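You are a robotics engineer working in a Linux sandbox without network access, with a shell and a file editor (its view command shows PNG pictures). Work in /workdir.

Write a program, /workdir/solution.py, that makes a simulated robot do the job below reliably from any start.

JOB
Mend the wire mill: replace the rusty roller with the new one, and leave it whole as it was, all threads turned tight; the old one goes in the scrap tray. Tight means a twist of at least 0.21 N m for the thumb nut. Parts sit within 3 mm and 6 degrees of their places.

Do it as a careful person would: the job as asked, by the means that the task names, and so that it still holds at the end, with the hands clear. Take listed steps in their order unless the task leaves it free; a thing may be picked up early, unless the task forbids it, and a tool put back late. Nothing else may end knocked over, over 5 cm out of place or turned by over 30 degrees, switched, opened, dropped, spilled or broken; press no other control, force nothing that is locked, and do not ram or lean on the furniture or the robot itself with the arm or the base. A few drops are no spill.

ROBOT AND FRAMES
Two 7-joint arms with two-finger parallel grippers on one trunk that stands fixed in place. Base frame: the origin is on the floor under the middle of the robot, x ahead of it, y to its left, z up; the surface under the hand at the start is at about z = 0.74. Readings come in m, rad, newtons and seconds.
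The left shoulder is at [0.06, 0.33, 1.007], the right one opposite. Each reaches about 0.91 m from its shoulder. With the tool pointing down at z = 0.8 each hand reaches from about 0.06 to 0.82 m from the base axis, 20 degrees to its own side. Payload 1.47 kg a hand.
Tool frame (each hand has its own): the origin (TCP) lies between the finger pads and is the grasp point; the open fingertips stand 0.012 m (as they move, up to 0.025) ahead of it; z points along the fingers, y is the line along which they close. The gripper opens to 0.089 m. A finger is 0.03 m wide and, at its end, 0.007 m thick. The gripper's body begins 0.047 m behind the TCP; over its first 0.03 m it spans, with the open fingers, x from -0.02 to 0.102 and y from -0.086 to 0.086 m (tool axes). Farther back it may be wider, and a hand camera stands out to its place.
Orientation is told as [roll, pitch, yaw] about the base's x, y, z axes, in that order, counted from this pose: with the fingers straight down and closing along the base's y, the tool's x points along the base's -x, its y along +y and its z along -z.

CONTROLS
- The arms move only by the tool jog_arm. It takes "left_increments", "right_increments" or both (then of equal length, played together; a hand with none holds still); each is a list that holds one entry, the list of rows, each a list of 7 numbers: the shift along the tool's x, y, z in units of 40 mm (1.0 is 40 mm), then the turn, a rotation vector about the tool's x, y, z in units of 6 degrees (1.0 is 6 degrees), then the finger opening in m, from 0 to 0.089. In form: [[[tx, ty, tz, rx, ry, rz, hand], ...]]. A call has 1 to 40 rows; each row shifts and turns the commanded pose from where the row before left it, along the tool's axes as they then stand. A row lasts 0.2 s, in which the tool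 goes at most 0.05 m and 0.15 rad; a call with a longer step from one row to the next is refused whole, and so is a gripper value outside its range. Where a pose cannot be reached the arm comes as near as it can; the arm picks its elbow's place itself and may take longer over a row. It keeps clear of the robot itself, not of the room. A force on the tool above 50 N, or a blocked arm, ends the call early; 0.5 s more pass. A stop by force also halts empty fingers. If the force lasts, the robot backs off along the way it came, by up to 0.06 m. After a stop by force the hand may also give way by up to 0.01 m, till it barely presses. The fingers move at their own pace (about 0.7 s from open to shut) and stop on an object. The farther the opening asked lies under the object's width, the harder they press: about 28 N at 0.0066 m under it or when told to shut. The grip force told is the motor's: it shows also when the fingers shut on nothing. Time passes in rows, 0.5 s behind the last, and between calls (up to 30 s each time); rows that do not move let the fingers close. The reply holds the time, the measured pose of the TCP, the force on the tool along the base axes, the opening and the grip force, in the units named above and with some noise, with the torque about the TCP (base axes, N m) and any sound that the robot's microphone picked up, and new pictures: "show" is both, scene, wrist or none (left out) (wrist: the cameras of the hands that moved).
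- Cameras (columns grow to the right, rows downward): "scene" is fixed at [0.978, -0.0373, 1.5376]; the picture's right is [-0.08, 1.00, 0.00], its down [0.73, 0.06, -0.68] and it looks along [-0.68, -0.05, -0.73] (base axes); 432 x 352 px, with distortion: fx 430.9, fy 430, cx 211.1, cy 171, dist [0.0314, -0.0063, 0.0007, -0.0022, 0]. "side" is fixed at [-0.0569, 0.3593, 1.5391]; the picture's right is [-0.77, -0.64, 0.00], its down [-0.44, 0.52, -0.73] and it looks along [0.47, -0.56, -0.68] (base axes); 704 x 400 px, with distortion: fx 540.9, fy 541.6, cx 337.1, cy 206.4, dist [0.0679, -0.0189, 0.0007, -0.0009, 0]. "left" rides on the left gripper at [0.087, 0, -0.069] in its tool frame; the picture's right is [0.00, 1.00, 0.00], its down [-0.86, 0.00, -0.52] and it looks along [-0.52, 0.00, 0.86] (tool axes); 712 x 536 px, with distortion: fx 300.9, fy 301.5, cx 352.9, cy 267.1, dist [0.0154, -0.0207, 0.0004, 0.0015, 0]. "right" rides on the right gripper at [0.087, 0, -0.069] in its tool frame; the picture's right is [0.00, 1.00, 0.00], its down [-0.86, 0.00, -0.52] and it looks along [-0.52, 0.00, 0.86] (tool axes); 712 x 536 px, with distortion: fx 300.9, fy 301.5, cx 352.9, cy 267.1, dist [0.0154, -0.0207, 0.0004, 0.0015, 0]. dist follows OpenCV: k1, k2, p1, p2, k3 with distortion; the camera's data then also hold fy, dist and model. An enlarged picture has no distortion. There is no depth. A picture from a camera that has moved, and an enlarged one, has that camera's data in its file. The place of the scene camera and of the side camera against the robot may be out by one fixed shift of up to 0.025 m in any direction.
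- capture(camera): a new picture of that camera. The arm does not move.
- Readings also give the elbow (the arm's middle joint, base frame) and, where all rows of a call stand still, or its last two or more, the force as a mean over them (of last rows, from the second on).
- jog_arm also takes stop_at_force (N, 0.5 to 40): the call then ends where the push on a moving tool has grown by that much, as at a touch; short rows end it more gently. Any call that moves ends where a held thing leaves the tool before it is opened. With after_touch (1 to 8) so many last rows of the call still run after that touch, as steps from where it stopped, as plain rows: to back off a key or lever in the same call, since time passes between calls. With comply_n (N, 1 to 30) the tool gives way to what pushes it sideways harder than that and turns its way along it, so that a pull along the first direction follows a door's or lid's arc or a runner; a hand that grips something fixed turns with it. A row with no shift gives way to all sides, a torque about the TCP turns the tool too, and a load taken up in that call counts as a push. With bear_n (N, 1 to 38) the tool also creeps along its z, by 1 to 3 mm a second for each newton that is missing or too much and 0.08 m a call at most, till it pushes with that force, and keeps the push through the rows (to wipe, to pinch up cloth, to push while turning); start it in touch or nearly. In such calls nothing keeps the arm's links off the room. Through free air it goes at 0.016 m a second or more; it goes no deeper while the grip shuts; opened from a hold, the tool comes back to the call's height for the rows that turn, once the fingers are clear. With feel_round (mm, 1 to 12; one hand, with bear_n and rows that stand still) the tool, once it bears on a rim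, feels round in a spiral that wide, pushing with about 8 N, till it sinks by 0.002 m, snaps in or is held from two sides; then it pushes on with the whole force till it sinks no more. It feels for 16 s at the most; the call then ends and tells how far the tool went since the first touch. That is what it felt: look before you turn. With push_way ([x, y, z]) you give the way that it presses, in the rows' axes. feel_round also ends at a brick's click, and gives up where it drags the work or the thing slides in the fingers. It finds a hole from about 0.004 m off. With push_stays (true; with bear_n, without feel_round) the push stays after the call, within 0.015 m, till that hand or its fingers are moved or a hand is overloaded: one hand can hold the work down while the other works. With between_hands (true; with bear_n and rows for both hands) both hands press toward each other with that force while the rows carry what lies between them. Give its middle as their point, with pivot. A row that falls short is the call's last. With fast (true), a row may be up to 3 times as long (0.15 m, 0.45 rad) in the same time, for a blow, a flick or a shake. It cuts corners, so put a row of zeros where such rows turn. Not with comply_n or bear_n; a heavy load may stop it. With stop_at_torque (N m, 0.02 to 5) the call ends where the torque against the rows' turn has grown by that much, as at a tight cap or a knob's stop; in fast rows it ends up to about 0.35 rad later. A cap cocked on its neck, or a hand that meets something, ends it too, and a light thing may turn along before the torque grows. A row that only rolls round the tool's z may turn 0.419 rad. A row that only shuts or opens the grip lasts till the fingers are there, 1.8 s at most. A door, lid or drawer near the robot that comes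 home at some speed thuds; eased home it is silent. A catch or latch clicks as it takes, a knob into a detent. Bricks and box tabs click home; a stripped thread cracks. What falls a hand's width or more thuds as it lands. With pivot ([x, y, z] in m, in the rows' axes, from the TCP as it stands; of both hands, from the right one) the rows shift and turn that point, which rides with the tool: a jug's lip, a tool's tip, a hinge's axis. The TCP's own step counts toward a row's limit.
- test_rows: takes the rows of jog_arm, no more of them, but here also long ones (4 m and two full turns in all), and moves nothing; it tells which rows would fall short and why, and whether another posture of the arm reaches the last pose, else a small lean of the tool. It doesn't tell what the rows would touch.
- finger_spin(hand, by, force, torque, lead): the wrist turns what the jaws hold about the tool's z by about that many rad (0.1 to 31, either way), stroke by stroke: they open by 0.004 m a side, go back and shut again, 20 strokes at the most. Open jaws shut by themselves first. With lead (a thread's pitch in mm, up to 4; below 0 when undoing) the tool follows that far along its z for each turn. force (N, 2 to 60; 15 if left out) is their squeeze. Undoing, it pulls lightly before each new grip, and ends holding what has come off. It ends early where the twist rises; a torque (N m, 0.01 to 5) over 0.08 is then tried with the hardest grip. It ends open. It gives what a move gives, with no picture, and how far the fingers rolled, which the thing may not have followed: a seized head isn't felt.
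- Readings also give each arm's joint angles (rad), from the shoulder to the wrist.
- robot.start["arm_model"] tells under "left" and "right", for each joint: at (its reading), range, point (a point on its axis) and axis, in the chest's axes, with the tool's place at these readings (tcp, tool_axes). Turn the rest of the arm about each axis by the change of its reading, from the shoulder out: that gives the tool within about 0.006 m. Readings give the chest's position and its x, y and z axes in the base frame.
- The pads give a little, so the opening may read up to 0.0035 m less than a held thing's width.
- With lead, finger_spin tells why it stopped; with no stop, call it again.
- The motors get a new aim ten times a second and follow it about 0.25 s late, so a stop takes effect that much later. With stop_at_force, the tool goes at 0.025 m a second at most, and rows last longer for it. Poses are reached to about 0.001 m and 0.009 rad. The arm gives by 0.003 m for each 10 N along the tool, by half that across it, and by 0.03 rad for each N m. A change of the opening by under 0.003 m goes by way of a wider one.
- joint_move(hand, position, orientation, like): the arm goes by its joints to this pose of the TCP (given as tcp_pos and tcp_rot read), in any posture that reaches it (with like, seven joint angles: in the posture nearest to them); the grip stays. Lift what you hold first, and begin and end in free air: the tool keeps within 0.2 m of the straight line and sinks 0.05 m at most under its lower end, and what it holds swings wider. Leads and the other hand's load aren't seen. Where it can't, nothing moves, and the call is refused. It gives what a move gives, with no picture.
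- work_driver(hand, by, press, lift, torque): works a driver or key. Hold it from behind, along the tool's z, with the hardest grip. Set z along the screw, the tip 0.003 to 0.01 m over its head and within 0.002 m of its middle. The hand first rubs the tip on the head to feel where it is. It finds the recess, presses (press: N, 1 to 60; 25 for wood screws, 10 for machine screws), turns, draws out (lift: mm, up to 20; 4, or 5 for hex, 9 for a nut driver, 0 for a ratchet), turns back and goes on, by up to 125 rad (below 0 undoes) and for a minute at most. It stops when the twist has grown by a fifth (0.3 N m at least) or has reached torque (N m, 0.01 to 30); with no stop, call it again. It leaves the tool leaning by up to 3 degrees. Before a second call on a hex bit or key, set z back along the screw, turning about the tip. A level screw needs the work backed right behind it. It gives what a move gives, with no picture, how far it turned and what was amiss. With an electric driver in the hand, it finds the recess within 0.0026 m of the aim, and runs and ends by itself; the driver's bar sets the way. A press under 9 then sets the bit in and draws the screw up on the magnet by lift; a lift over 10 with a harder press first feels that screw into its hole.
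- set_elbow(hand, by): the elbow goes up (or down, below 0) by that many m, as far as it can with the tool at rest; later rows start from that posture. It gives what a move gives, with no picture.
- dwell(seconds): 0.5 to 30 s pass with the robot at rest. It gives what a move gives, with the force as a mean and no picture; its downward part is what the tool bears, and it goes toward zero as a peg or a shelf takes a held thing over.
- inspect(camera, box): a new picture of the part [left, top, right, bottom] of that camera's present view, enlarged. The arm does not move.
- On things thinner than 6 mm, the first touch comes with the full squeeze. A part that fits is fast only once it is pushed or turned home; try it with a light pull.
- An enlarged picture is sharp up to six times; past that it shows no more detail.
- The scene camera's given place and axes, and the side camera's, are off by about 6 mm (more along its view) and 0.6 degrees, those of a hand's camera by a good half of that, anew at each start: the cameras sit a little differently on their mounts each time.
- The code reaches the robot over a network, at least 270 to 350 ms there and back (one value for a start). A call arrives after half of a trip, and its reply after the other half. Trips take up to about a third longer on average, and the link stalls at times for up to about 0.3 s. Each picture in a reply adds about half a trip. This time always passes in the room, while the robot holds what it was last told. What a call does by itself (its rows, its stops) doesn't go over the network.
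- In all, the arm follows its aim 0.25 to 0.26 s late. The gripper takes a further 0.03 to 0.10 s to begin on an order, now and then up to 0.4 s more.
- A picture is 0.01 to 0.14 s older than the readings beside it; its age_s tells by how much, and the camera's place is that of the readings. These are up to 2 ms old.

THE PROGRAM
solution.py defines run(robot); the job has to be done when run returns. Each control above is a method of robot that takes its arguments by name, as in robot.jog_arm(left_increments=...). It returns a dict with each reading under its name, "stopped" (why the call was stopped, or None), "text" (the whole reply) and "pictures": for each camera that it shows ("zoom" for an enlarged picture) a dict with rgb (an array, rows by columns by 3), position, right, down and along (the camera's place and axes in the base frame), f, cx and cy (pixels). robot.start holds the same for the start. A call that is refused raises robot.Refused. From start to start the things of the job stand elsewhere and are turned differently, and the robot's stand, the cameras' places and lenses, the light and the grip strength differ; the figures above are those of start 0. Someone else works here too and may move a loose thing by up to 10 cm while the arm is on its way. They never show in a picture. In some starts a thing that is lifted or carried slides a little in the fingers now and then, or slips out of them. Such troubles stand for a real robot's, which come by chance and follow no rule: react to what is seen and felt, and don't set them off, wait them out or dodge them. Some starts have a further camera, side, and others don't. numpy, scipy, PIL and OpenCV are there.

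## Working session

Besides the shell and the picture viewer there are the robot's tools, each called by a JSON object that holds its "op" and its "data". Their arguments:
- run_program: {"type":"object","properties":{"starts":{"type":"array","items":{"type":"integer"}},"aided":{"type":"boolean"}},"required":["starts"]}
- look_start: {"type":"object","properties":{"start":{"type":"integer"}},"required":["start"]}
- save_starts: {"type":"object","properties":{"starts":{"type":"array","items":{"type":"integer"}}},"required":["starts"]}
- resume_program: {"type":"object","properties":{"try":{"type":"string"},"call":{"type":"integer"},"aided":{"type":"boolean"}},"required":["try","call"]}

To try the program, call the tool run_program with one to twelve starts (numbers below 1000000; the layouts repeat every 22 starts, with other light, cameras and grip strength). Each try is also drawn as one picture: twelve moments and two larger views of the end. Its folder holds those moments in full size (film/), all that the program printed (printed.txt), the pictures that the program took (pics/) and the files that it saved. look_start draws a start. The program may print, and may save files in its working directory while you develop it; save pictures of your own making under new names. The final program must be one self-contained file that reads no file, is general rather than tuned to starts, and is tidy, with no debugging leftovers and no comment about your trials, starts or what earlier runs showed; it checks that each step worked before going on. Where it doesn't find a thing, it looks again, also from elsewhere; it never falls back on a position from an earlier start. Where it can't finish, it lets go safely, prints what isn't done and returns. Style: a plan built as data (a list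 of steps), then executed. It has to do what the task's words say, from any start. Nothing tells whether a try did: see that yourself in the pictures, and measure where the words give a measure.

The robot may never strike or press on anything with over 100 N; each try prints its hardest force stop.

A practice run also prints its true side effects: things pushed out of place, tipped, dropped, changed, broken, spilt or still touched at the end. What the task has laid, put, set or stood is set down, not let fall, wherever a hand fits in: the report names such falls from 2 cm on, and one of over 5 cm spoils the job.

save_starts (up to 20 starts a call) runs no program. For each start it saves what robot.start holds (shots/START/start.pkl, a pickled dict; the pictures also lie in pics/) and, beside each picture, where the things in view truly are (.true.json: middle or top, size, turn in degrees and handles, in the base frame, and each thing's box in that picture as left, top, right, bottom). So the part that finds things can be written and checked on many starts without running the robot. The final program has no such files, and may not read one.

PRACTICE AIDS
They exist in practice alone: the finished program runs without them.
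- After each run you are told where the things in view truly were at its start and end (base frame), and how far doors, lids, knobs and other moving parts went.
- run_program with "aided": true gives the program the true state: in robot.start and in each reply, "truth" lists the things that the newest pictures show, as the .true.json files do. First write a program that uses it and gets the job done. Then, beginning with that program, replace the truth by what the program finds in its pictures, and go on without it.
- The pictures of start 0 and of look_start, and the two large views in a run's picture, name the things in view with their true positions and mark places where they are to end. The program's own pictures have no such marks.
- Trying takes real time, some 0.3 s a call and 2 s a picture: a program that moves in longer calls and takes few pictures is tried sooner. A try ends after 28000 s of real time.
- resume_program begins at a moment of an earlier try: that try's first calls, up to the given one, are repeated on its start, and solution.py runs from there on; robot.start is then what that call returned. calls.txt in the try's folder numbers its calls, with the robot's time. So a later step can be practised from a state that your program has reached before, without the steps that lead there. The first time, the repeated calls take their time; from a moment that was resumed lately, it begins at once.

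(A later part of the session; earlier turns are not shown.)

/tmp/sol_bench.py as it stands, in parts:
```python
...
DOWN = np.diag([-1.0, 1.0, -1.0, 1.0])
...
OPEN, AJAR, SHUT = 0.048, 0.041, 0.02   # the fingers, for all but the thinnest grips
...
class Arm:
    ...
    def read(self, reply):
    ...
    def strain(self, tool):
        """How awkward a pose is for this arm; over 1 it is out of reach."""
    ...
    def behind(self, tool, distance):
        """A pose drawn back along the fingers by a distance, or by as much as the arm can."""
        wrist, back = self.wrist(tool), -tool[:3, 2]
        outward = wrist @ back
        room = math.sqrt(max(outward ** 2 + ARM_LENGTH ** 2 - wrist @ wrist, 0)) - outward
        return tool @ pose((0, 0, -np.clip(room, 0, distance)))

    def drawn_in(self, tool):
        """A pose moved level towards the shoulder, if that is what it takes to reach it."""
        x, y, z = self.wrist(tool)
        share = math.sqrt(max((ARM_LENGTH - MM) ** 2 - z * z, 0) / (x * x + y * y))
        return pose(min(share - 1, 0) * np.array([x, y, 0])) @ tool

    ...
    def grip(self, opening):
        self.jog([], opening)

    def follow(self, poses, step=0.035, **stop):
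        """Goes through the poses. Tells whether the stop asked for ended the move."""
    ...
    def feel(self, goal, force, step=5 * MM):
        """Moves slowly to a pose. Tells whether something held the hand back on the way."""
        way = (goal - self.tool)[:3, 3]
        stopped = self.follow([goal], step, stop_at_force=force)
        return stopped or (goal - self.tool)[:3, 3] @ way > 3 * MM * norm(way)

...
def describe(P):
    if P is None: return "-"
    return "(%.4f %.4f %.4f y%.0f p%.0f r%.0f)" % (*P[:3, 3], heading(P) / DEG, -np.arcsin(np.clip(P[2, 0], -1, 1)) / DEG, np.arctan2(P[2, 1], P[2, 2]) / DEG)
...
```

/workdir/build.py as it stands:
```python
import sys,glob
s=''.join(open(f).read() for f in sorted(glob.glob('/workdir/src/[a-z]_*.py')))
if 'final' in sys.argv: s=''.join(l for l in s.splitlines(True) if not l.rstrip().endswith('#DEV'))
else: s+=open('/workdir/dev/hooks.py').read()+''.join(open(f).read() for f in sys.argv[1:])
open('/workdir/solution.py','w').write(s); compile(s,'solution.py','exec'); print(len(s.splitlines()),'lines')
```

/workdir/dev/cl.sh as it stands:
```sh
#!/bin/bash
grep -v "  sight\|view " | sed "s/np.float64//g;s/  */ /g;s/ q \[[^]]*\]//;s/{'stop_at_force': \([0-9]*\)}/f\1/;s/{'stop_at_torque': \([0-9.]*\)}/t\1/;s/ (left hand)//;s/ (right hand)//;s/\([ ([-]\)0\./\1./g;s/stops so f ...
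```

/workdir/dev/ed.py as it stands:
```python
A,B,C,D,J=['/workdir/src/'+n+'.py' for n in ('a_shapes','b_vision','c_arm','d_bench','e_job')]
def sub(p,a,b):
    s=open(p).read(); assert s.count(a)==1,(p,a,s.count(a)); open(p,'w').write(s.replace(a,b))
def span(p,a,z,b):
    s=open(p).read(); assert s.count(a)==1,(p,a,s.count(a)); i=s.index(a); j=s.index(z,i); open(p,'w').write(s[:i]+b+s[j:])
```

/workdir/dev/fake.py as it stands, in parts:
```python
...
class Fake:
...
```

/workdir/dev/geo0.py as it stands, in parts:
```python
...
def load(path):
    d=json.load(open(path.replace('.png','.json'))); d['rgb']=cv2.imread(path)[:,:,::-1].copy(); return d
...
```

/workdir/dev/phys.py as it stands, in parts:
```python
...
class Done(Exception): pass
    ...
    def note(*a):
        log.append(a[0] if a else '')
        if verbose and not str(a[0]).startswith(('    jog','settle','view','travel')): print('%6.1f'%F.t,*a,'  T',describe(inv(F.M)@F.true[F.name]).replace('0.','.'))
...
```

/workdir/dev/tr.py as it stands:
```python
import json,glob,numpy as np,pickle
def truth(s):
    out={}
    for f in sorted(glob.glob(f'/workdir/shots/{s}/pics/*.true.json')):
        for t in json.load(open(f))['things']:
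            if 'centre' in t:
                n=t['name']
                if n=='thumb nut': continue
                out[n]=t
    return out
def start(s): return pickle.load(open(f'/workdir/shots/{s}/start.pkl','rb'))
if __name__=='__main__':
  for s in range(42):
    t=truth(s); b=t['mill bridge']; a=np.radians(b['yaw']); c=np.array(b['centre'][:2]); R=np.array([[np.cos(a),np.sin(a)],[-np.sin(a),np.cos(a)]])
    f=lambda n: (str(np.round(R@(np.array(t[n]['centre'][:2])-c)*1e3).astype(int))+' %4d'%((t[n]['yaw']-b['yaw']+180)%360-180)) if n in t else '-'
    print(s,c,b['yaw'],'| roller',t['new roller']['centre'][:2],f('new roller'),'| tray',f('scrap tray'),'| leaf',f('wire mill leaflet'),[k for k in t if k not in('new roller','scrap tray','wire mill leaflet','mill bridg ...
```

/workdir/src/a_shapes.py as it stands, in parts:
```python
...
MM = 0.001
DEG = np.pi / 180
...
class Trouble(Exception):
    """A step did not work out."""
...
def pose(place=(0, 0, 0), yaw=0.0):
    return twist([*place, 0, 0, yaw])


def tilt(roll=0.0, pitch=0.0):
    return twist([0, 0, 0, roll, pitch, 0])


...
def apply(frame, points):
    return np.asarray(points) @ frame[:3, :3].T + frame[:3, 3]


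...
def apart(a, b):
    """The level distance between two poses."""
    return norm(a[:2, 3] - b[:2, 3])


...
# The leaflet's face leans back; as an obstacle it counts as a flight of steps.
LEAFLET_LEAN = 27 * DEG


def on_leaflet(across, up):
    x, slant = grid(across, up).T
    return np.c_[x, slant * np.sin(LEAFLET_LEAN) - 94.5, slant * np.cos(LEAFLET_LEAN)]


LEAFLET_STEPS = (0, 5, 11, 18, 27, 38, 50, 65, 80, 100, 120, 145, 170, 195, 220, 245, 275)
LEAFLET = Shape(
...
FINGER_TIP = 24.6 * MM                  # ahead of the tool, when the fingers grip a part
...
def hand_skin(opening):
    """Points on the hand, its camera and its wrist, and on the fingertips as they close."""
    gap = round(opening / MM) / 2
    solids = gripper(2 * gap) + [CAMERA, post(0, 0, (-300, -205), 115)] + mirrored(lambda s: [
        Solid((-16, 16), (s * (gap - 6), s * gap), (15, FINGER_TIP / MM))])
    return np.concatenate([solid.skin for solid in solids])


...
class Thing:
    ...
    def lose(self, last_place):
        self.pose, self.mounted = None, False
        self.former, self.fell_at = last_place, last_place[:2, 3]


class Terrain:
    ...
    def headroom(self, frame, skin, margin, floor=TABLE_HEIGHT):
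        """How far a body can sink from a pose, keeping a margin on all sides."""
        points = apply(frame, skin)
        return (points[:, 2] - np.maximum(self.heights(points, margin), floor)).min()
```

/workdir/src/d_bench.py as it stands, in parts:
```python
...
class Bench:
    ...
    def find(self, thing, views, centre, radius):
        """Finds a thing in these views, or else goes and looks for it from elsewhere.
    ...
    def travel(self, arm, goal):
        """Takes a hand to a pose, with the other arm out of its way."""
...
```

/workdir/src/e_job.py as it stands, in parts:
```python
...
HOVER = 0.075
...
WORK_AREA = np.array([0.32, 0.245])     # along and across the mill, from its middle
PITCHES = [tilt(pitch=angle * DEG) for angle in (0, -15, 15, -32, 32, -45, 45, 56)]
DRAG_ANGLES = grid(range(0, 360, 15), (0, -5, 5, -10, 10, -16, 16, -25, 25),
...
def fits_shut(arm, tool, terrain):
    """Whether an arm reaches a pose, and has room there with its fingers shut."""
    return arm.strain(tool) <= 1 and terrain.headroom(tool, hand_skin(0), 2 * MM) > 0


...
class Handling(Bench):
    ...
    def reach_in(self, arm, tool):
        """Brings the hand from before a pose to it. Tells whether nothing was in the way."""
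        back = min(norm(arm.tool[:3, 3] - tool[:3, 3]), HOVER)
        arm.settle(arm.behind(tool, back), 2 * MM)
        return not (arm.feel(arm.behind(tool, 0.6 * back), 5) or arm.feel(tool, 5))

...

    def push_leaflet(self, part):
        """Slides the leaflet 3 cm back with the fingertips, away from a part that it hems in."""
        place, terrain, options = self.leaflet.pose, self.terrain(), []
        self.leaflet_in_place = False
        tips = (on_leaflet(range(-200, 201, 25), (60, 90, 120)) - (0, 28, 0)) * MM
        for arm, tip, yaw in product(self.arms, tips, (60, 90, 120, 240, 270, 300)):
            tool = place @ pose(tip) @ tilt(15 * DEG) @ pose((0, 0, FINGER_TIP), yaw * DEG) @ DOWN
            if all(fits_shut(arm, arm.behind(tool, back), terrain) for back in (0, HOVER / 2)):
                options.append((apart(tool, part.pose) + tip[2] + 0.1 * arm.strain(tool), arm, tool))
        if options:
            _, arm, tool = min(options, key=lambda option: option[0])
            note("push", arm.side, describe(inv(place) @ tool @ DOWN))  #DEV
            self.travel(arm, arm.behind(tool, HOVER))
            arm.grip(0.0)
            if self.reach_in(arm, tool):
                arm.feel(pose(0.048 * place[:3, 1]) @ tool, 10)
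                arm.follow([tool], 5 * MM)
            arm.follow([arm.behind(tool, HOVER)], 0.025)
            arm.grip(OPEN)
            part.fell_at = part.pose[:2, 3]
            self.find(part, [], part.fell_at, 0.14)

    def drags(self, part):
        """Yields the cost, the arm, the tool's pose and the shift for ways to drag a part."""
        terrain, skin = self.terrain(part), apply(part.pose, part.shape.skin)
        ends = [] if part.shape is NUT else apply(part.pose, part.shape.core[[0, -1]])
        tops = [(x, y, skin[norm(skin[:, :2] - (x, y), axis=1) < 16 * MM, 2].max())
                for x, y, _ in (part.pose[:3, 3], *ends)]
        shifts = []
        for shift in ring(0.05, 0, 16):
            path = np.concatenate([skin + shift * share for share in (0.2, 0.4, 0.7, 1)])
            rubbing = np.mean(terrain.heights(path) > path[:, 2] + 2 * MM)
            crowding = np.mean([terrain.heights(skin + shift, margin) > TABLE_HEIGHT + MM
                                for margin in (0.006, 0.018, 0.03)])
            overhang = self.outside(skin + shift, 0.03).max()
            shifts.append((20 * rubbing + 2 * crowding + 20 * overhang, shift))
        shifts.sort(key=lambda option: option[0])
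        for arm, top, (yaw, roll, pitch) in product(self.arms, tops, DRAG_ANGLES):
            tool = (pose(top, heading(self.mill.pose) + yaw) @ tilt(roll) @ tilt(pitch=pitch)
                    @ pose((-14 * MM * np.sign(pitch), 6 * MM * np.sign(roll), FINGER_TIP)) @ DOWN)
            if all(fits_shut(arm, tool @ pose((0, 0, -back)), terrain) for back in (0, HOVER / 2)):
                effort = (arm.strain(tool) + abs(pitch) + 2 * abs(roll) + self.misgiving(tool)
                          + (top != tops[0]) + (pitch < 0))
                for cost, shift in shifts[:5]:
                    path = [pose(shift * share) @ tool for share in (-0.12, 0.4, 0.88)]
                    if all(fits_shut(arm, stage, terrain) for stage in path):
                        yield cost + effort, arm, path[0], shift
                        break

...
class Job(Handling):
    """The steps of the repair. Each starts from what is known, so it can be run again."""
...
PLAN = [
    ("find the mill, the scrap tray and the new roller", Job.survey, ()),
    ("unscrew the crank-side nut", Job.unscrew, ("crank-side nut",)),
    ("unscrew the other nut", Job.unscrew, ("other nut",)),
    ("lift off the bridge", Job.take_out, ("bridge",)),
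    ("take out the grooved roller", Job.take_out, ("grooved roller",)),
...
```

{"op": "run_program", "data": {"starts": [6,7,14,20,2], "aided": true}}

```text
start 6: the program ran to its end; ended at 66 s after 21 calls; force stops 0; side effects: none; picture: runs/037_start6/film.png
truly, at the start (base frame, m): new roller middle [0.54, 0.078, 0.755], turned -89.0 degrees; grooved roller middle [0.668, 0.138, 0.846], turned -45.0 degrees; mill bridge middle [0.665, 0.141, 0.869], turned -45.0 degrees; thumb nut middle [0.609, 0.197, 0.885], turned -45.0 degrees; thumb nut middle [0.721, 0.086, 0.885], turned -45.0 degrees; rusty roller middle [0.668, 0.138, 0.815], turned -45.0 degrees; scrap top [0.728, -0.113, 0.744], turned -45.0 degrees
truly, at the end (base frame, m): new roller middle [0.54, 0.078, 0.755], turned -89.0 degrees; grooved roller middle [0.668, 0.138, 0.846], turned -45.0 degrees; mill bridge middle [0.665, 0.141, 0.869], turned -45.0 degrees; thumb nut middle [0.609, 0.197, 0.885], turned -45.0 degrees; thumb nut middle [0.721, 0.086, 0.885], turned -45.0 degrees; rusty roller middle [0.668, 0.138, 0.815], turned -45.0 degrees; scrap top [0.728, -0.113, 0.744], turned -45.0 degrees
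leaflet moved (0.0029 0.0189 0.0000 y-4 p-0 r0)
The mill is mended.
sim time 65.8 calls 21 cpu 8

start 7: the program ran to its end; ended at 64 s after 21 calls; force stops 0; side effects: none; picture: runs/037_start7/film.png
truly, at the start (base frame, m): new roller middle [0.453, 0.266, 0.755], turned -20.0 degrees; grooved roller middle [0.668, 0.138, 0.846], turned -45.0 degrees; mill bridge middle [0.665, 0.142, 0.869], turned -45.0 degrees; thumb nut middle [0.609, 0.197, 0.885], turned -45.0 degrees; thumb nut middle [0.721, 0.086, 0.885], turned -45.0 degrees; rusty roller middle [0.668, 0.138, 0.815], turned -45.0 degrees; scrap top [0.561, 0.103, 0.744], turned 133.0 degrees; scrap tray middle [0.561, 0.103, 0.752], turned 133.0 degrees
truly, at the end (base frame, m): new roller middle [0.453, 0.266, 0.755], turned -20.0 degrees; grooved roller middle [0.668, 0.138, 0.846], turned -45.0 degrees; mill bridge middle [0.665, 0.142, 0.869], turned -45.0 degrees; thumb nut middle [0.609, 0.197, 0.885], turned -45.0 degrees; thumb nut middle [0.721, 0.086, 0.885], turned -45.0 degrees; rusty roller middle [0.668, 0.138, 0.815], turned -45.0 degrees; scrap top [0.561, 0.103, 0.744], turned 133.0 degrees
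leaflet moved (0.0132 0.0289 0.0000 y-6 p-0 r0)
The mill is mended.
sim time 64.0 calls 21 cpu 8

start 14: the program ran to its end; ended at 67 s after 22 calls; force stops 0; side effects: none; picture: runs/037_start14/film.png
truly, at the start (base frame, m): new roller middle [0.432, 0.216, 0.755], turned 180.0 degrees; grooved roller middle [0.668, 0.138, 0.846], turned -45.0 degrees; mill bridge middle [0.665, 0.141, 0.869], turned -45.0 degrees; thumb nut middle [0.609, 0.197, 0.885], turned -45.0 degrees; thumb nut middle [0.721, 0.086, 0.885], turned -45.0 degrees; rusty roller middle [0.668, 0.138, 0.815], turned -45.0 degrees; scrap top [0.728, -0.113, 0.744], turned -45.0 degrees
truly, at the end (base frame, m): new roller middle [0.432, 0.216, 0.755], turned 180.0 degrees; grooved roller middle [0.668, 0.138, 0.846], turned -45.0 degrees; mill bridge middle [0.665, 0.141, 0.869], turned -45.0 degrees; thumb nut middle [0.609, 0.197, 0.885], turned -45.0 degrees; thumb nut middle [0.721, 0.086, 0.885], turned -45.0 degrees; rusty roller middle [0.668, 0.138, 0.815], turned -45.0 degrees; scrap top [0.728, -0.113, 0.744], turned -45.0 degrees
leaflet moved (-0.0013 0.0241 0.0000 y-4 p-0 r0)
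The mill is mended.
sim time 67.2 calls 22 cpu 9

start 20: the program ran to its end; ended at 62 s after 21 calls; force stops 0; side effects: none; picture: runs/037_start20/film.png
truly, at the start (base frame, m): new roller middle [0.45, -0.228, 0.755], turned 89.0 degrees; grooved roller middle [0.52, -0.425, 0.846], turned -90.0 degrees; mill bridge middle [0.52, -0.42, 0.869], turned -90.0 degrees; thumb nut middle [0.52, -0.341, 0.885], turned -90.0 degrees; thumb nut middle [0.52, -0.499, 0.885], turned -90.0 degrees; rusty roller middle [0.52, -0.425, 0.815], turned -90.0 degrees; scrap top [0.385, -0.645, 0.744], turned -90.0 degrees
truly, at the end (base frame, m): new roller middle [0.45, -0.228, 0.755], turned 89.0 degrees; grooved roller middle [0.52, -0.425, 0.846], turned -90.0 degrees; mill bridge middle [0.52, -0.42, 0.869], turned -90.0 degrees; thumb nut middle [0.52, -0.341, 0.885], turned -90.0 degrees; thumb nut middle [0.52, -0.499, 0.885], turned -90.0 degrees; rusty roller middle [0.52, -0.425, 0.815], turned -90.0 degrees; scrap top [0.385, -0.645, 0.744], turned -90.0 degrees; scrap tray middle [0.385, -0.645, 0.752], turned -90.0 degrees
leaflet moved (0.0000 0.0000 0.0000 y-0 p-0 r0)
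The mill is mended.
sim time 62.1 calls 21 cpu 9

start 2: the program ran to its end; ended at 66 s after 23 calls; force stops 0; side effects: none; picture: runs/037_start2/film.png
truly, at the start (base frame, m): new roller middle [0.503, -0.147, 0.755], turned 40.0 degrees; grooved roller middle [0.52, -0.325, 0.846], turned -90.0 degrees; mill bridge middle [0.52, -0.32, 0.869], turned -90.0 degrees; thumb nut middle [0.52, -0.241, 0.885], turned -90.0 degrees; thumb nut middle [0.52, -0.399, 0.885], turned -90.0 degrees; rusty roller middle [0.52, -0.325, 0.815], turned -90.0 degrees; scrap top [0.385, -0.545, 0.744], turned -90.0 degrees; scrap tray middle [0.385, -0.545, 0.752], turned -90.0 degrees
truly, at the end (base frame, m): new roller middle [0.503, -0.147, 0.755], turned 40.0 degrees; grooved roller middle [0.52, -0.325, 0.846], turned -90.0 degrees; mill bridge middle [0.52, -0.32, 0.869], turned -90.0 degrees; thumb nut middle [0.52, -0.241, 0.885], turned -90.0 degrees; thumb nut middle [0.52, -0.399, 0.885], turned -90.0 degrees; rusty roller middle [0.52, -0.325, 0.815], turned -90.0 degrees; scrap top [0.385, -0.545, 0.744], turned -90.0 degrees; scrap tray middle [0.385, -0.545, 0.752], turned -90.0 degrees
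leaflet moved (0.0073 0.0141 0.0000 y-7 p-0 r0)
The mill is mended.
sim time 66.3 calls 23 cpu 9
```

```bash
cd /workdir && for s in 20 7; do awk '/ push [lr]/{f=1} f' runs/037_start$s/log.txt | W=170 dev/cl.sh | head -14; done; for s in 6 14 2; do grep " push [lr]\| leaflet " runs/037_start$s/log.txt | W=170 dev/cl.sh; done; python3 - <<'E'
import cv2,glob,numpy as np
R=[]
for s in (20,7,6):
    f=sorted(glob.glob(f'/workdir/runs/037_start{s}/film/*.png')); print([x.split('/')[-1] for x in f][:14])
    R.append(np.hstack([cv2.resize(cv2.imread(f[k]),(400,326)) for k in (0,8,11)]))
cv2.imwrite('/workdir/v/a.png',np.vstack(R))
E
```

```text
 25.4 #10 push right (-.2000 -.1016 .0772 y-59 p13 r8)
 25.4 #10 travel right lack .0000 rows 13 top 1.051 [40. 91. 68. 89.] [.517 .234 .89 3.533]
 36.7 #11 jog r 13 [.5628, -.2091, .8895] [ 7.5 12.7 -144.1] F [.7, -.5, .7] Tz -.02 w .089 .0 
 38.4 #12 jog r 1 [.5629, -.209, .8894] [ 7.5 12.7 -144.1] F [.1, 1.1, -.6] Tz .0 w .0001 18.9 
 38.4 #12 settle [ .577 -.879 .007 .132 -.227 -.063]
 40.5 #13 jog r 6 f5 [.5704, -.2115, .8599] [ 7.5 12.7 -144. ] F [-.3, .2, -.2] Tz .0 w .0001 19.6 
 43.2 #14 jog r 9 f5 [.5828, -.208, .8172] [ 7.9 12.9 -143.9] F [.1, .6, -.8] Tz .01 w .0001 19.2 
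 46.1 #15 jog r 10 f10 [.6291, -.2048, .8177] [ 7.6 13.3 -144.5] F [-.5, .3, 1.9] Tz .04 w .0001 20.2 
 49.0 #16 jog r 10 [.5824, -.2072, .8183] [ 7.8 12.9 -143.9] F [.2, -.1, .7] Tz .01 w .0001 18.5 
 50.6 #17 jog r 3 [.5611, -.2101, .8898] [ 7.5 12.9 -144. ] F [-.3, -.6, -.5] Tz .01 w .0001 19.4 
 52.2 #18 jog r 1 [.5613, -.2101, .8896] [ 7.5 12.8 -144. ] F [-.9, .3, -.5] Tz .02 w .0478 .0 
 52.2 #18 travel right lack .0000 rows 21 top 1.050 [66. 70. 96. 99.] [ .528 -.057 1.05 1.396]
 57.3 #19 jog r 21 [.5866, -.361, 1.0496] [ . -.1 76.5] F [.5, .3, -.1] Tz .02 w .0478 .0 
 57.3 #20 truth wire mill leaflet (.717, -.414, .873) -88.0 0
 26.9 #10 push left (-.0750 -.0744 .1307 y121 p-13 r-8)
 26.9 #10 travel left lack .0000 rows 29 top 1.050 [100. 168. 115. 175.] [ .618 -.129 .943 1.584]
 39.8 #11 jog l 29 [.6739, .2503, .9437] [ -7.5 -12.8 83.4] F [.0, -.3, -.6] Tz .04 w .0891 .1 
 41.5 #12 jog l 1 [.6737, .2503, .9436] [ -7.5 -12.8 83.4] F [-.1, .2, -.3] Tz -.02 w .0 22.8 
 41.5 #12 settle [-.227 -1.444 -.244 -.137 .167 -.076]
 43.8 #13 jog l 7 f5 [.677, .2564, .914] [ -7.8 -13. 83.5] F [-.7, .4, .0] Tz -.02 w .0 22.1 
 46.5 #14 jog l 9 f5 [.6847, .265, .8706] [ -7.8 -13. 83. ] F [.4, -.1, .5] Tz -.02 w .0 22.5 
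 49.3 #15 jog l 10 f10 [.7116, .3046, .8709] [ -7.4 -12.8 83.4] F [-.8, .2, .6] Tz .02 w .0 23.1 
 52.2 #16 jog l 10 [.685, .2656, .8704] [ -7.9 -13.1 83.4] F [-.6, -.1, .6] Tz -.01 w .0 22.9 
 54.0 #17 jog l 4 [.6735, .2499, .9431] [ -7.6 -12.7 83.3] F [.5, .0, .1] Tz -.01 w .0 22.3 
 55.4 #18 jog l 1 [.6736, .25, .9433] [ -7.6 -12.7 83.3] F [-.4, .5, .1] Tz .02 w .0482 .2 
 55.4 #18 travel left lack .0000 rows 5 top 1.050 [14. 16. 19. 78.] [ .617 -.16 1.05 1.396]
 57.9 #19 jog l 8 [.6665, .2308, 1.0514] [ . -.1 70.7] F [1.6, .3, .3] Tz .01 w .0482 .1 
 57.9 #20 truth wire mill leaflet (.81, .292, .873) -42.0 0
 15.4 #4 truth wire mill leaflet (.83, .208, .873) -48.0 0
 27.4 #10 leaflet .79 .62 (.8255 .2106 .7400 y-48 p-0 r0)
 27.4 #10 push left (-.1250 -.0744 .1307 y121 p-13 r-8)
 59.4 #20 truth wire mill leaflet (.844, .22, .873) -52.0 0
 59.4 #20 leaflet .38 .02 (.8255 .2106 .7400 y-48 p-0 r0) .57 .59 (.8414 .2213 .7400 y-52 p-0 r0)
 16.1 #4 truth wire mill leaflet (.807, .262, .873) -46.0 0
 28.2 #10 leaflet .71 .67 (.8090 .2592 .7400 y-47 p-0 r0)
 28.2 #10 push left (-.0750 -.0744 .1307 y121 p-13 r-8)
 61.0 #21 truth wire mill leaflet (.824, .277, .873) -50.0 0
 61.0 #21 leaflet .29 -.05 (.8090 .2592 .7400 y-47 p-0 r0) .59 .59 (.8257 .2766 .7400 y-51 p-0 r0)
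 14.5 #5 truth wire mill leaflet (.709, -.43, .873) -96.0 0
 26.5 #11 leaflet .73 .63 (.7113 -.4259 .7400 y-95 p-0 r0)
 26.5 #11 push right (-.2000 -.1016 .0772 y-59 p13 r8)
 59.0 #21 truth wire mill leaflet (.725, -.433, .873) -100.0 0
 59.0 #21 leaflet .22 .05 (.7113 -.4259 .7400 y-95 p-0 r0) .62 .48 (.7247 -.4344 .7400 y-102 p-0 r0)
['00_0s.png', '01_7s.png', '02_7s.png', '03_13s.png', '04_21s.png', '05_37s.png', '06_37s.png', '07_43s.png', '08_49s.png', '09_57s.png', '10_57s.png', '11_62s.png']
['00_0s.png', '01_8s.png', '02_15s.png', '03_15s.png', '04_23s.png', '05_40s.png', '06_46s.png', '07_52s.png', '08_58s.png', '09_58s.png', '10_64s.png', '11_64s.png']
['00_0s.png', '01_8s.png', '02_15s.png', '03_15s.png', '04_23s.png', '05_41s.png', '06_48s.png', '07_54s.png', '08_59s.png', '09_59s.png', '10_66s.png', '11_66s.png']
```

View /workdir/v/a.png

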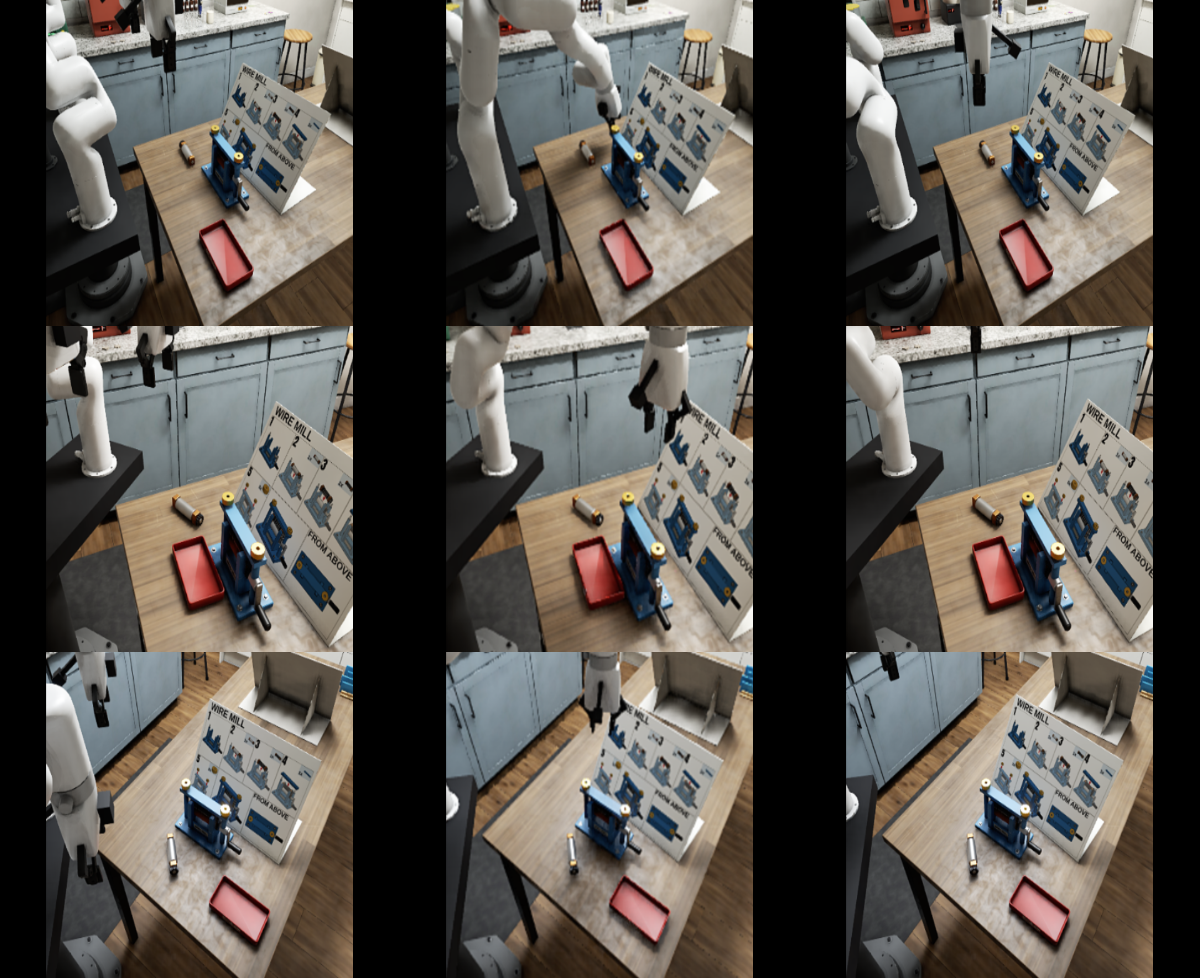

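```bash
cd /workdir && python3 - <<'E'
exec(open('/workdir/dev/ed.py').read())
span(J,'''    def push_leaflet(self, part):''','''    def drags(self, part):''','''    def pushes(self, part):
        """Yields the cost, the arm and the tool's pose before the leaflet for ways to push it."""
        terrain, tips = self.terrain(), on_leaflet(range(-200, 201, 25), (60, 90, 120))
        for arm, tip, yaw in product(self.arms, tips * MM, (60, 90, 120, 240, 270, 300)):
            tool = (self.leaflet.pose @ pose(tip - (0, 28 * MM, 0)) @ tilt(15 * DEG)
                    @ pose((0, 0, FINGER_TIP), yaw * DEG) @ DOWN)
            if all(fits_shut(arm, arm.behind(tool, back), terrain) for back in (0, HOVER / 2)):
                yield apart(tool, part.pose) + tip[2] + 0.1 * arm.strain(tool), arm, tool

    def push_leaflet(self, part):
        """Slides the leaflet a little way back from a part that it hems in."""
        self.leaflet_in_place = False
        _, arm, tool = min(self.pushes(part), key=lambda option: option[0], default=[None] * 3)
        if arm is None:
            return
        place = self.leaflet.pose
        note("push", arm.side, describe(inv(place) @ tool @ DOWN))  #DEV
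        self.travel(arm, arm.behind(tool, HOVER))
        arm.grip(0.0)
        if self.reach_in(arm, tool):
            arm.feel(pose((18 * MM + LEAFLET_PUSH) * place[:3, 1]) @ tool, 10)
            # A push off its middle partly slides the leaflet, and partly turns it.
            pushed, lever = max(apart(arm.tool, tool) - 18 * MM, 0), (inv(place) @ tool)[0, 3]
            turn = pushed * lever / (lever ** 2 + LEAFLET_GYRATION ** 2)
            self.leaflet.pose = place @ pose((0, pushed - turn * lever, 0), turn)
            arm.follow([tool], 5 * MM)
        arm.follow([arm.behind(tool, HOVER)], 0.025)
        arm.grip(OPEN)
        part.fell_at = part.pose[:2, 3]
        self.find(part, [], part.fell_at, 0.14)

''')
sub(J,'''PITCHES = [''','''LEAFLET_PUSH = 0.03                     # leaves the leaflet well within 5 cm of its place
PITCHES = [''')
sub(A,'''LEAFLET_LEAN = 27 * DEG
''','''LEAFLET_LEAN = 27 * DEG
LEAFLET_GYRATION = 0.16                 # the radius over which its foot rubs on the table
''')
E
cat > exp/gap.py <<'E'
def _gap(job):
    nut, arm = job.things["other nut"], job.fitter
    park = job.park
    def drop(arm, *a):
        job.park = park
        x = np.random.default_rng(int(job.mill.pose[0, 3] * 1e7) % 1000).uniform(-0.1, 0.1)
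        place = job.mill.pose @ pose((x, 0.066, 0.15))
        job.travel(arm, arm.drawn_in(pose(place[:3, 3] - (arm.tool @ arm.hold)[:3, 3]) @ arm.tool))
        arm.load = arm.hold = None
        arm.grip(AJAR); nut.lose(place)
        raise Trouble("released at %.3f" % x)
    job.park = drop
    job.leaflet_in_place = True
def _show(job):
    print("at", describe(inv(job.mill.pose) @ job.things["other nut"].pose))
PLAN[1:] = [("arm", _gap, ()), ("unscrew", Job.unscrew, ("other nut",)), ("show", _show, ())]
E
python3 build.py exp/gap.py
```

```text
2316 lines
```

{"op": "run_program", "data": {"starts": [6,7,14,20,2,28], "aided": true}}

```text
start 6: the program ran to its end; ended at 246 s after 72 calls; force stops 0; side effects: none; picture: runs/038_start6/film.png
truly, at the start (base frame, m): new roller middle [0.54, 0.078, 0.755], turned -89.0 degrees; grooved roller middle [0.668, 0.138, 0.846], turned -45.0 degrees; mill bridge middle [0.665, 0.141, 0.869], turned -45.0 degrees; thumb nut middle [0.609, 0.197, 0.885], turned -45.0 degrees; thumb nut middle [0.721, 0.086, 0.885], turned -45.0 degrees; rusty roller middle [0.668, 0.138, 0.815], turned -45.0 degrees; scrap top [0.728, -0.113, 0.744], turned -45.0 degrees
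truly, at the end (base frame, m): new roller middle [0.54, 0.078, 0.755], turned -89.0 degrees; grooved roller middle [0.668, 0.138, 0.846], turned -45.0 degrees; mill bridge middle [0.665, 0.141, 0.869], turned -45.0 degrees; thumb nut middle [0.722, 0.192, 0.748], turned 55.0 degrees; thumb nut middle [0.721, 0.086, 0.885], turned -45.0 degrees; rusty roller middle [0.668, 0.138, 0.815], turned -45.0 degrees; scrap top [0.728, -0.113, 0.744], turned -45.0 degrees
An attempt to unscrew failed: released at 0.006.
An attempt to unscrew failed: no hand could get at the other nut.
An attempt to unscrew failed: no hand could get at the other nut.
An attempt to unscrew failed: no hand could get at the other nut.
at (-0.3631 0.0292 0.0125 y-94 p0 r39)
The mill is mended.
sim time 245.4 calls 72 cpu 64

start 7: the program ran to its end; ended at 387 s after 158 calls; force stops 0; side effects: none; picture: runs/038_start7/film.png
truly, at the start (base frame, m): new roller middle [0.453, 0.266, 0.755], turned -20.0 degrees; grooved roller middle [0.668, 0.138, 0.846], turned -45.0 degrees; mill bridge middle [0.665, 0.142, 0.869], turned -45.0 degrees; thumb nut middle [0.609, 0.197, 0.885], turned -45.0 degrees; thumb nut middle [0.721, 0.086, 0.885], turned -45.0 degrees; rusty roller middle [0.668, 0.138, 0.815], turned -45.0 degrees; scrap top [0.561, 0.103, 0.744], turned 133.0 degrees; scrap tray middle [0.561, 0.103, 0.752], turned 133.0 degrees
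truly, at the end (base frame, m): new roller middle [0.453, 0.266, 0.755], turned -20.0 degrees; grooved roller middle [0.668, 0.138, 0.846], turned -45.0 degrees; mill bridge middle [0.665, 0.141, 0.869], turned -45.0 degrees; thumb nut middle [0.798, -0.017, 0.748], turned 25.0 degrees; thumb nut middle [0.721, 0.086, 0.885], turned -45.0 degrees; rusty roller middle [0.668, 0.138, 0.815], turned -45.0 degrees; scrap top [0.561, 0.103, 0.744], turned 133.0 degrees
An attempt to unscrew failed: released at 0.017.
at (0.2071 -0.0192 0.0109 y100 p0 r0)
The mill is mended.
sim time 386.7 calls 158 cpu 59

start 14: the program ran to its end; ended at 439 s after 154 calls; force stops 0; side effects: none; picture: runs/038_start14/film.png
truly, at the start (base frame, m): new roller middle [0.432, 0.216, 0.755], turned 180.0 degrees; grooved roller middle [0.668, 0.138, 0.846], turned -45.0 degrees; mill bridge middle [0.665, 0.141, 0.869], turned -45.0 degrees; thumb nut middle [0.609, 0.197, 0.885], turned -45.0 degrees; thumb nut middle [0.721, 0.086, 0.885], turned -45.0 degrees; rusty roller middle [0.668, 0.138, 0.815], turned -45.0 degrees; scrap top [0.728, -0.113, 0.744], turned -45.0 degrees
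truly, at the end (base frame, m): new roller middle [0.432, 0.216, 0.755], turned 180.0 degrees; grooved roller middle [0.668, 0.138, 0.846], turned -45.0 degrees; mill bridge middle [0.665, 0.141, 0.869], turned -45.0 degrees; thumb nut middle [0.531, 0.314, 0.755], turned -173.0 degrees; thumb nut middle [0.721, 0.086, 0.885], turned -45.0 degrees; rusty roller middle [0.668, 0.138, 0.815], turned -45.0 degrees; scrap top [0.728, -0.113, 0.744], turned -45.0 degrees
An attempt to unscrew failed: released at -0.077.
An attempt to unscrew failed: the other nut slipped out of the left hand.
at (-0.2144 0.0261 0.0148 y53 p-0 r90)
The mill is mended.
sim time 439.0 calls 154 cpu 107

start 20: the program ran to its end; ended at 415 s after 95 calls; force stops 0; side effects: none; picture: runs/038_start20/film.png
truly, at the start (base frame, m): new roller middle [0.45, -0.228, 0.755], turned 89.0 degrees; grooved roller middle [0.52, -0.425, 0.846], turned -90.0 degrees; mill bridge middle [0.52, -0.42, 0.869], turned -90.0 degrees; thumb nut middle [0.52, -0.341, 0.885], turned -90.0 degrees; thumb nut middle [0.52, -0.499, 0.885], turned -90.0 degrees; rusty roller middle [0.52, -0.425, 0.815], turned -90.0 degrees; scrap top [0.385, -0.645, 0.744], turned -90.0 degrees
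truly, at the end (base frame, m): new roller middle [0.45, -0.228, 0.755], turned 89.0 degrees; grooved roller middle [0.52, -0.425, 0.846], turned -90.0 degrees; mill bridge middle [0.52, -0.42, 0.869], turned -90.0 degrees; thumb nut middle [0.585, -0.44, 0.748], turned -72.0 degrees; thumb nut middle [0.52, -0.499, 0.885], turned -90.0 degrees; rusty roller middle [0.52, -0.425, 0.815], turned -90.0 degrees; scrap top [0.385, -0.645, 0.744], turned -90.0 degrees; scrap tray middle [0.385, -0.645, 0.752], turned -90.0 degrees
An attempt to unscrew failed: released at -0.037.
An attempt to unscrew failed: no hand could get at the other nut.
An attempt to unscrew failed: no hand could get at the other nut.
An attempt to unscrew failed: no hand could get at the other nut.
An attempt to unscrew failed: no hand could get at the other nut.
An attempt to unscrew failed: no hand could get at the other nut.
An attempt to unscrew failed: no hand could get at the other nut.
An attempt to unscrew failed: no hand could get at the other nut.
Not done: unscrew; show.
sim time 414.3 calls 95 cpu 168

start 2: the program ran to its end; ended at 245 s after 101 calls; force stops 0; side effects: none; picture: runs/038_start2/film.png
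truly, at the start (base frame, m): new roller middle [0.503, -0.147, 0.755], turned 40.0 degrees; grooved roller middle [0.52, -0.325, 0.846], turned -90.0 degrees; mill bridge middle [0.52, -0.32, 0.869], turned -90.0 degrees; thumb nut middle [0.52, -0.241, 0.885], turned -90.0 degrees; thumb nut middle [0.52, -0.399, 0.885], turned -90.0 degrees; rusty roller middle [0.52, -0.325, 0.815], turned -90.0 degrees; scrap top [0.385, -0.545, 0.744], turned -90.0 degrees; scrap tray middle [0.385, -0.545, 0.752], turned -90.0 degrees
truly, at the end (base frame, m): new roller middle [0.503, -0.147, 0.755], turned 40.0 degrees; grooved roller middle [0.52, -0.325, 0.846], turned -90.0 degrees; mill bridge middle [0.52, -0.32, 0.869], turned -90.0 degrees; thumb nut middle [0.54, -0.525, 0.755], turned -30.0 degrees; thumb nut middle [0.52, -0.399, 0.885], turned -90.0 degrees; rusty roller middle [0.52, -0.325, 0.815], turned -90.0 degrees; scrap top [0.385, -0.545, 0.744], turned -90.0 degrees; scrap tray middle [0.385, -0.545, 0.752], turned -90.0 degrees
An attempt to unscrew failed: released at 0.092.
at (0.2027 0.0218 0.0152 y-119 p0 r90)
The mill is mended.
sim time 244.5 calls 101 cpu 30

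start 28: the program ran to its end; ended at 583 s after 134 calls; force stops 0; side effects: none; picture: runs/038_start28/film.png
truly, at the start (base frame, m): new roller middle [0.539, 0.078, 0.755], turned -89.0 degrees; grooved roller middle [0.668, 0.138, 0.846], turned -45.0 degrees; mill bridge middle [0.665, 0.142, 0.869], turned -45.0 degrees; thumb nut middle [0.609, 0.197, 0.885], turned -45.0 degrees; thumb nut middle [0.721, 0.086, 0.885], turned -45.0 degrees; rusty roller middle [0.668, 0.138, 0.815], turned -45.0 degrees; scrap top [0.728, -0.113, 0.744], turned -45.0 degrees
truly, at the end (base frame, m): new roller middle [0.539, 0.078, 0.755], turned -89.0 degrees; grooved roller middle [0.668, 0.138, 0.846], turned -45.0 degrees; mill bridge middle [0.665, 0.141, 0.869], turned -45.0 degrees; thumb nut middle [0.693, 0.208, 0.748], turned 62.0 degrees; thumb nut middle [0.721, 0.086, 0.885], turned -45.0 degrees; rusty roller middle [0.668, 0.138, 0.815], turned -45.0 degrees; scrap top [0.728, -0.113, 0.744], turned -45.0 degrees
An attempt to unscrew failed: released at -0.038.
An attempt to unscrew failed: no hand could get at the other nut.
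An attempt to unscrew failed: no hand could get at the other nut.
An attempt to unscrew failed: no hand could get at the other nut.
An attempt to unscrew failed: no hand could get at the other nut.
An attempt to unscrew failed: no hand could get at the other nut.
An attempt to unscrew failed: no hand could get at the other nut.
at (-0.3506 0.0771 0.0168 y-94 p0 r37)
The mill is mended.
sim time 583.3 calls 134 cpu 236
```

```bash
cd /workdir && for s in 6 20 28 7; do echo "--- $s"; grep "push [lr]\| leaflet [0-9]\|truth wire\| drag \|search other\|TROUBLE" runs/038_start$s/log.txt | W=150 dev/cl.sh | head -17; done
```

```text
--- 6
 15.6 #4 truth wire mill leaflet (.83, .208, .873) -48.0 0
 27.8 #10 leaflet .80 .63 (.8255 .2106 .7400 y-48 p-0 r0)
 135.7 #52 TROUBLE unscrew released at .006
 135.7 #52 search other nut .00 -
 144.7 #54 truth wire mill leaflet (.836, .212, .873) -49.0 0
 144.7 #54 leaflet .71 .12 (.8255 .2106 .7400 y-48 p-0 r0) .59 .57 (.8335 .2128 .7400 y-49 p-0 r0)
 144.7 #54 search other nut .95 (.7127 .1874 .7510 y0 p-0 r0)
 144.7 #54 push left (-.0500 -.0744 .1307 y121 p-13 r-8)
 173.6 #62 search other nut .00 -
 176.2 #64 truth wire mill leaflet (.848, .221, .873) -52.0 0
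 176.2 #64 leaflet .69 .33 (.8447 .2281 .7400 y-50 p-0 r0) .67 .55 (.8456 .2241 .7400 y-52 p-0 r0)
 176.2 #64 search other nut 1.10 (.7218 .1935 .7488 y179 p2 r-8)
 176.2 #64 search other nut .00 -
 176.2 #65 leaflet .73 .38 (.8447 .2281 .7400 y-50 p-0 r0) .72 .63 (.8484 .2180 .7400 y-51 p-0 r0)
 176.2 #65 search other nut .94 (.7219 .1935 .7488 y178 p2 r-8)
 176.2 #65 TROUBLE unscrew no hand could get at the other nut
 176.2 #65 search other nut .00 -
--- 20
 12.8 #4 truth wire mill leaflet (.703, -.405, .873) -85.0 0
 25.2 #10 leaflet .82 .80 (.7009 -.3987 .7400 y-85 p-0 r0)
 131.5 #52 TROUBLE unscrew released at -.037
 131.5 #52 search other nut .00 -
 140.5 #54 leaflet .72 .66 (.7009 -.3987 .7400 y-85 p-0 r0) .79 .69 (.7029 -.4118 .7400 y-85 p-0 r0)
 140.5 #54 search other nut 1.16 (.5857 -.4396 .7510 y10 p-0 r0)
 140.5 #54 push right (.2000 -.1016 .0772 y-121 p13 r-8)
 169.4 #63 search other nut .00 -
 175.0 #66 truth wire mill leaflet (.72, -.4, .873) -81.0 0
 175.0 #66 leaflet .61 .05 (.7127 -.3976 .7400 y-80 p-0 r0) .66 .72 (.7194 -.3910 .7400 y-81 p-0 r0)
 175.0 #66 search other nut 1.17 (.5860 -.4394 .7477 y20 p1 r0)
 175.0 #66 search other nut .00 -
 185.6 #68 leaflet .67 .72 (.7194 -.3910 .7400 y-81 p-0 r0) .67 .72 (.7194 -.3910 .7400 y-81 p-0 r0)
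 185.6 #68 search other nut .99 (.5860 -.4391 .7481 y10 p0 r0)
 185.6 #68 TROUBLE unscrew no hand could get at the other nut
 185.6 #68 search other nut .00 -
 185.6 #69 leaflet .67 .72 (.7194 -.3910 .7400 y-81 p-0 r0) .67 .72 (.7194 -.3910 .7400 y-81 p-0 r0)
--- 28
 16.0 #4 truth wire mill leaflet (.83, .208, .873) -48.0 0
 28.1 #10 leaflet .72 .65 (.8360 .2000 .7400 y-48 p-0 r0)
 130.9 #49 TROUBLE unscrew released at -.038
 130.9 #49 search other nut .00 -
 139.7 #51 truth wire mill leaflet (.836, .211, .873) -49.0 0
 139.7 #51 leaflet .64 .08 (.8360 .2000 .7400 y-48 p-0 r0) .69 .54 (.8395 .2040 .7400 y-49 p-0 r0)
 139.7 #51 search other nut .99 (.6927 .2056 .7522 y92 p3 r33)
 139.7 #51 push left (-.1500 -.0880 .1040 y121 p-13 r-8)
 169.8 #60 search other nut .00 -
 172.4 #62 truth wire mill leaflet (.847, .22, .873) -52.0 0
 172.4 #62 leaflet .53 .25 (.8479 .2106 .7400 y-54 p-0 r0) .66 .55 (.8463 .2227 .7400 y-52 p-0 r0)
 172.4 #62 search other nut 1.00 (.6929 .2056 .7519 y99 p-1 r34)
 172.4 #62 search other nut .00 -
 172.4 #63 leaflet .53 .24 (.8479 .2106 .7400 y-54 p-0 r0) .65 .56 (.8463 .2227 .7400 y-52 p-0 r0)
 172.4 #63 search other nut .91 (.6915 .2030 .7639 y92 p3 r36)
 172.4 #63 TROUBLE unscrew no hand could get at the other nut
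 172.4 #63 drag other nut left (.6910 .2111 .8034 y166 p48 r39) [-.035 .035 . ]
--- 7
 15.0 #4 truth wire mill leaflet (.795, .274, .873) -37.0 0
 27.0 #10 leaflet .69 .71 (.7889 .2791 .7400 y-38 p-0 r0)
 129.9 #49 TROUBLE unscrew released at .017
 129.9 #49 search other nut .00 -
 138.9 #51 truth wire mill leaflet (.796, .275, .873) -37.0 0
 138.9 #51 leaflet .65 .32 (.7889 .2791 .7400 y-38 p-0 r0) .72 .48 (.8022 .2725 .7400 y-38 p-0 r0)
 138.9 #51 search other nut .88 (.7415 .1813 .7552 y117 p0 r90)
 138.9 #51 push left (.0250 -.0744 .1307 y121 p-13 r-8)
 164.5 #59 search other nut .00 -
 166.9 #61 truth wire mill leaflet (.812, .296, .873) -36.0 0
 166.9 #61 leaflet .56 .26 (.8064 .3020 .7400 y-36 p-0 r0) .49 .31 (.8159 .2970 .7400 y-36 p-0 r0)
 166.9 #61 search other nut .89 (.7412 .1820 .7552 y118 p0 r90)
 166.9 #61 drag other nut left (.7404 .1829 .7983 y135 p20 r0) [ .035 -.035 . ]
 197.3 #73 drag other nut left (.7672 .1544 .7983 y135 p20 r0) [ .035 -.035 . ]
 220.4 #84 drag other nut left (.7951 .1275 .7983 y135 p40 r0) [ .035 -.035 . ]
 244.3 #97 drag other nut left (.8166 .1053 .7983 y135 p40 r0) [ .035 -.035 . ]
 268.5 #109 search other nut .95 (.8405 .0812 .7552 y135 p-0 r90)
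```

```bash
cd /workdir && cat > dev/tight.py <<'E'
exec(open('/workdir/dev/fake.py').read().split("if __name__")[0])
np.set_printoptions(precision=3,suppress=True,linewidth=200)
P=lambda x,y,z,a,p=0,r=0:pose((x,y,z),a*DEG)@tilt(pitch=p*DEG)@tilt(r*DEG)
for run,n,N,L in [('036_start116',6,P(.6543,.2372,.751,-61,-12,145),P(.8373,.1988,.74,-48)),('036_start116',6,P(.6543,.2372,.751,-61,-12,145),P(.8463,.2227,.74,-52)),('038_start6',6,P(.7218,.1935,.751,179),P(.8447,.2281,.74,-50)),('038_start20',20,P(.586,-.4394,.751,20),P(.7194,-.391,.74,-81)),('038_start28',6,P(.6929,.2056,.7519,99,-1,34),P(.8479,.2106,.74,-54))]:
    v=pickle.load(open(f'/workdir/runs/{run}/views.pkl','rb'))[-1]; F=Fake(n); job=F.job
    for k,t in job.things.items(): t.pose,t.mounted=v['things'][k][:2]
    M=job.mill.pose; job.leaflet.pose=L; nut=job.things['other nut']; nut.pose=N; t=time.process_time()
    o=sorted(job.drags(nut),key=lambda o:o[0]); print(run,'nut',(inv(M)@N)[:3,3],'leaf',describe(inv(M)@L),len(o),'cpu %.1f'%(time.process_time()-t))
    for c,a,T,s in o[:2]: print('    %.1f'%c,a.side,describe(inv(M)@T@DOWN),s@M[:3,:3])
E
python3 build.py; python3 dev/tight.py; python3 - <<'E'
exec(open('/workdir/dev/ed.py').read())
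sub(J,'''    """Whether an arm reaches a pose, and has room there with its fingers shut."""
    return arm.strain(tool) <= 1 and terrain.headroom(tool, hand_skin(0), 2 * MM) > 0
''','''    """Whether an arm reaches a pose with its fingers shut, and its wrist on its own side."""
    if arm.strain(tool) > 1:
        return False
    skin, wrist = hand_skin(0), apply(inv(tool), arm.shoulder + arm.wrist(tool))
    skin = skin[(skin[:, 2] > -0.2) | (norm(skin - wrist, axis=1) < 0.135)]
    return terrain.headroom(tool, skin, 2 * MM) > 0
''')
sub(A,'''LEAFLET_STEPS = (0, 5, 11, 18, 27, 38, 50, 65, 80, 100, 120, 145, 170, 195, 220, 245, 275)''','''LEAFLET_STEPS = (0, 5, 11, *range(18, 100, 9), 109, *range(120, 250, 25), 275)''')
E
python3 build.py; python3 dev/tight.py
```

```text
2300 lines
036_start116 nut [-0.076  0.061  0.011] leaf (0.0802 0.1628 0.0000 y-3 p0 r0) 0 cpu 0.6
036_start116 nut [-0.076  0.061  0.011] leaf (0.0697 0.1861 0.0000 y-7 p0 r0) 17 cpu 0.7
    2.2 left (-0.0826 0.0607 0.0507 y180 p55 r-0) [-0.05  0.    0.  ]
    2.3 left (-0.0821 0.0638 0.0507 y165 p55 r-0) [-0.05  0.    0.  ]
038_start6 nut [0.004 0.077 0.011] leaf (0.0665 0.1887 -0.0000 y-5 p0 r0) 0 cpu 0.6
038_start20 nut [0.019 0.065 0.011] leaf (-0.0291 0.1987 -0.0000 y9 p0 r0) 0 cpu 0.6
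038_start28 nut [-0.025  0.066  0.012] leaf (0.0809 0.1788 0.0000 y-9 p0 r0) 0 cpu 0.6
2304 lines
036_start116 nut [-0.076  0.061  0.011] leaf (0.0802 0.1628 0.0000 y-3 p0 r0) 1 cpu 1.1
    4.1 left (-0.0829 0.0611 0.0514 y-144 p52 r27) [-0.046 -0.019  0.   ]
036_start116 nut [-0.076  0.061  0.011] leaf (0.0697 0.1861 0.0000 y-7 p0 r0) 27 cpu 1.2
    2.0 left (-0.0662 0.0603 0.0536 y-174 p19 r17) [-0.046  0.019  0.   ]
    2.1 left (-0.0658 0.0590 0.0536 y171 p19 r17) [-0.046  0.019  0.   ]
038_start6 nut [0.004 0.077 0.011] leaf (0.0665 0.1887 -0.0000 y-5 p0 r0) 0 cpu 0.9
038_start20 nut [0.019 0.065 0.011] leaf (-0.0291 0.1987 -0.0000 y9 p0 r0) 6 cpu 1.2
    2.9 right (0.0134 0.0664 0.0421 y180 p-0 r16) [ 0.05  0.   -0.  ]
    3.0 right (0.0134 0.0664 0.0421 y0 p0 r-16) [ 0.05  0.   -0.  ]
038_start28 nut [-0.025  0.066  0.012] leaf (0.0809 0.1788 0.0000 y-9 p0 r0) 1 cpu 1.0
    2.8 left (-0.0191 0.0667 0.0506 y180 p-0 r16) [-0.05 -0.    0.  ]
```

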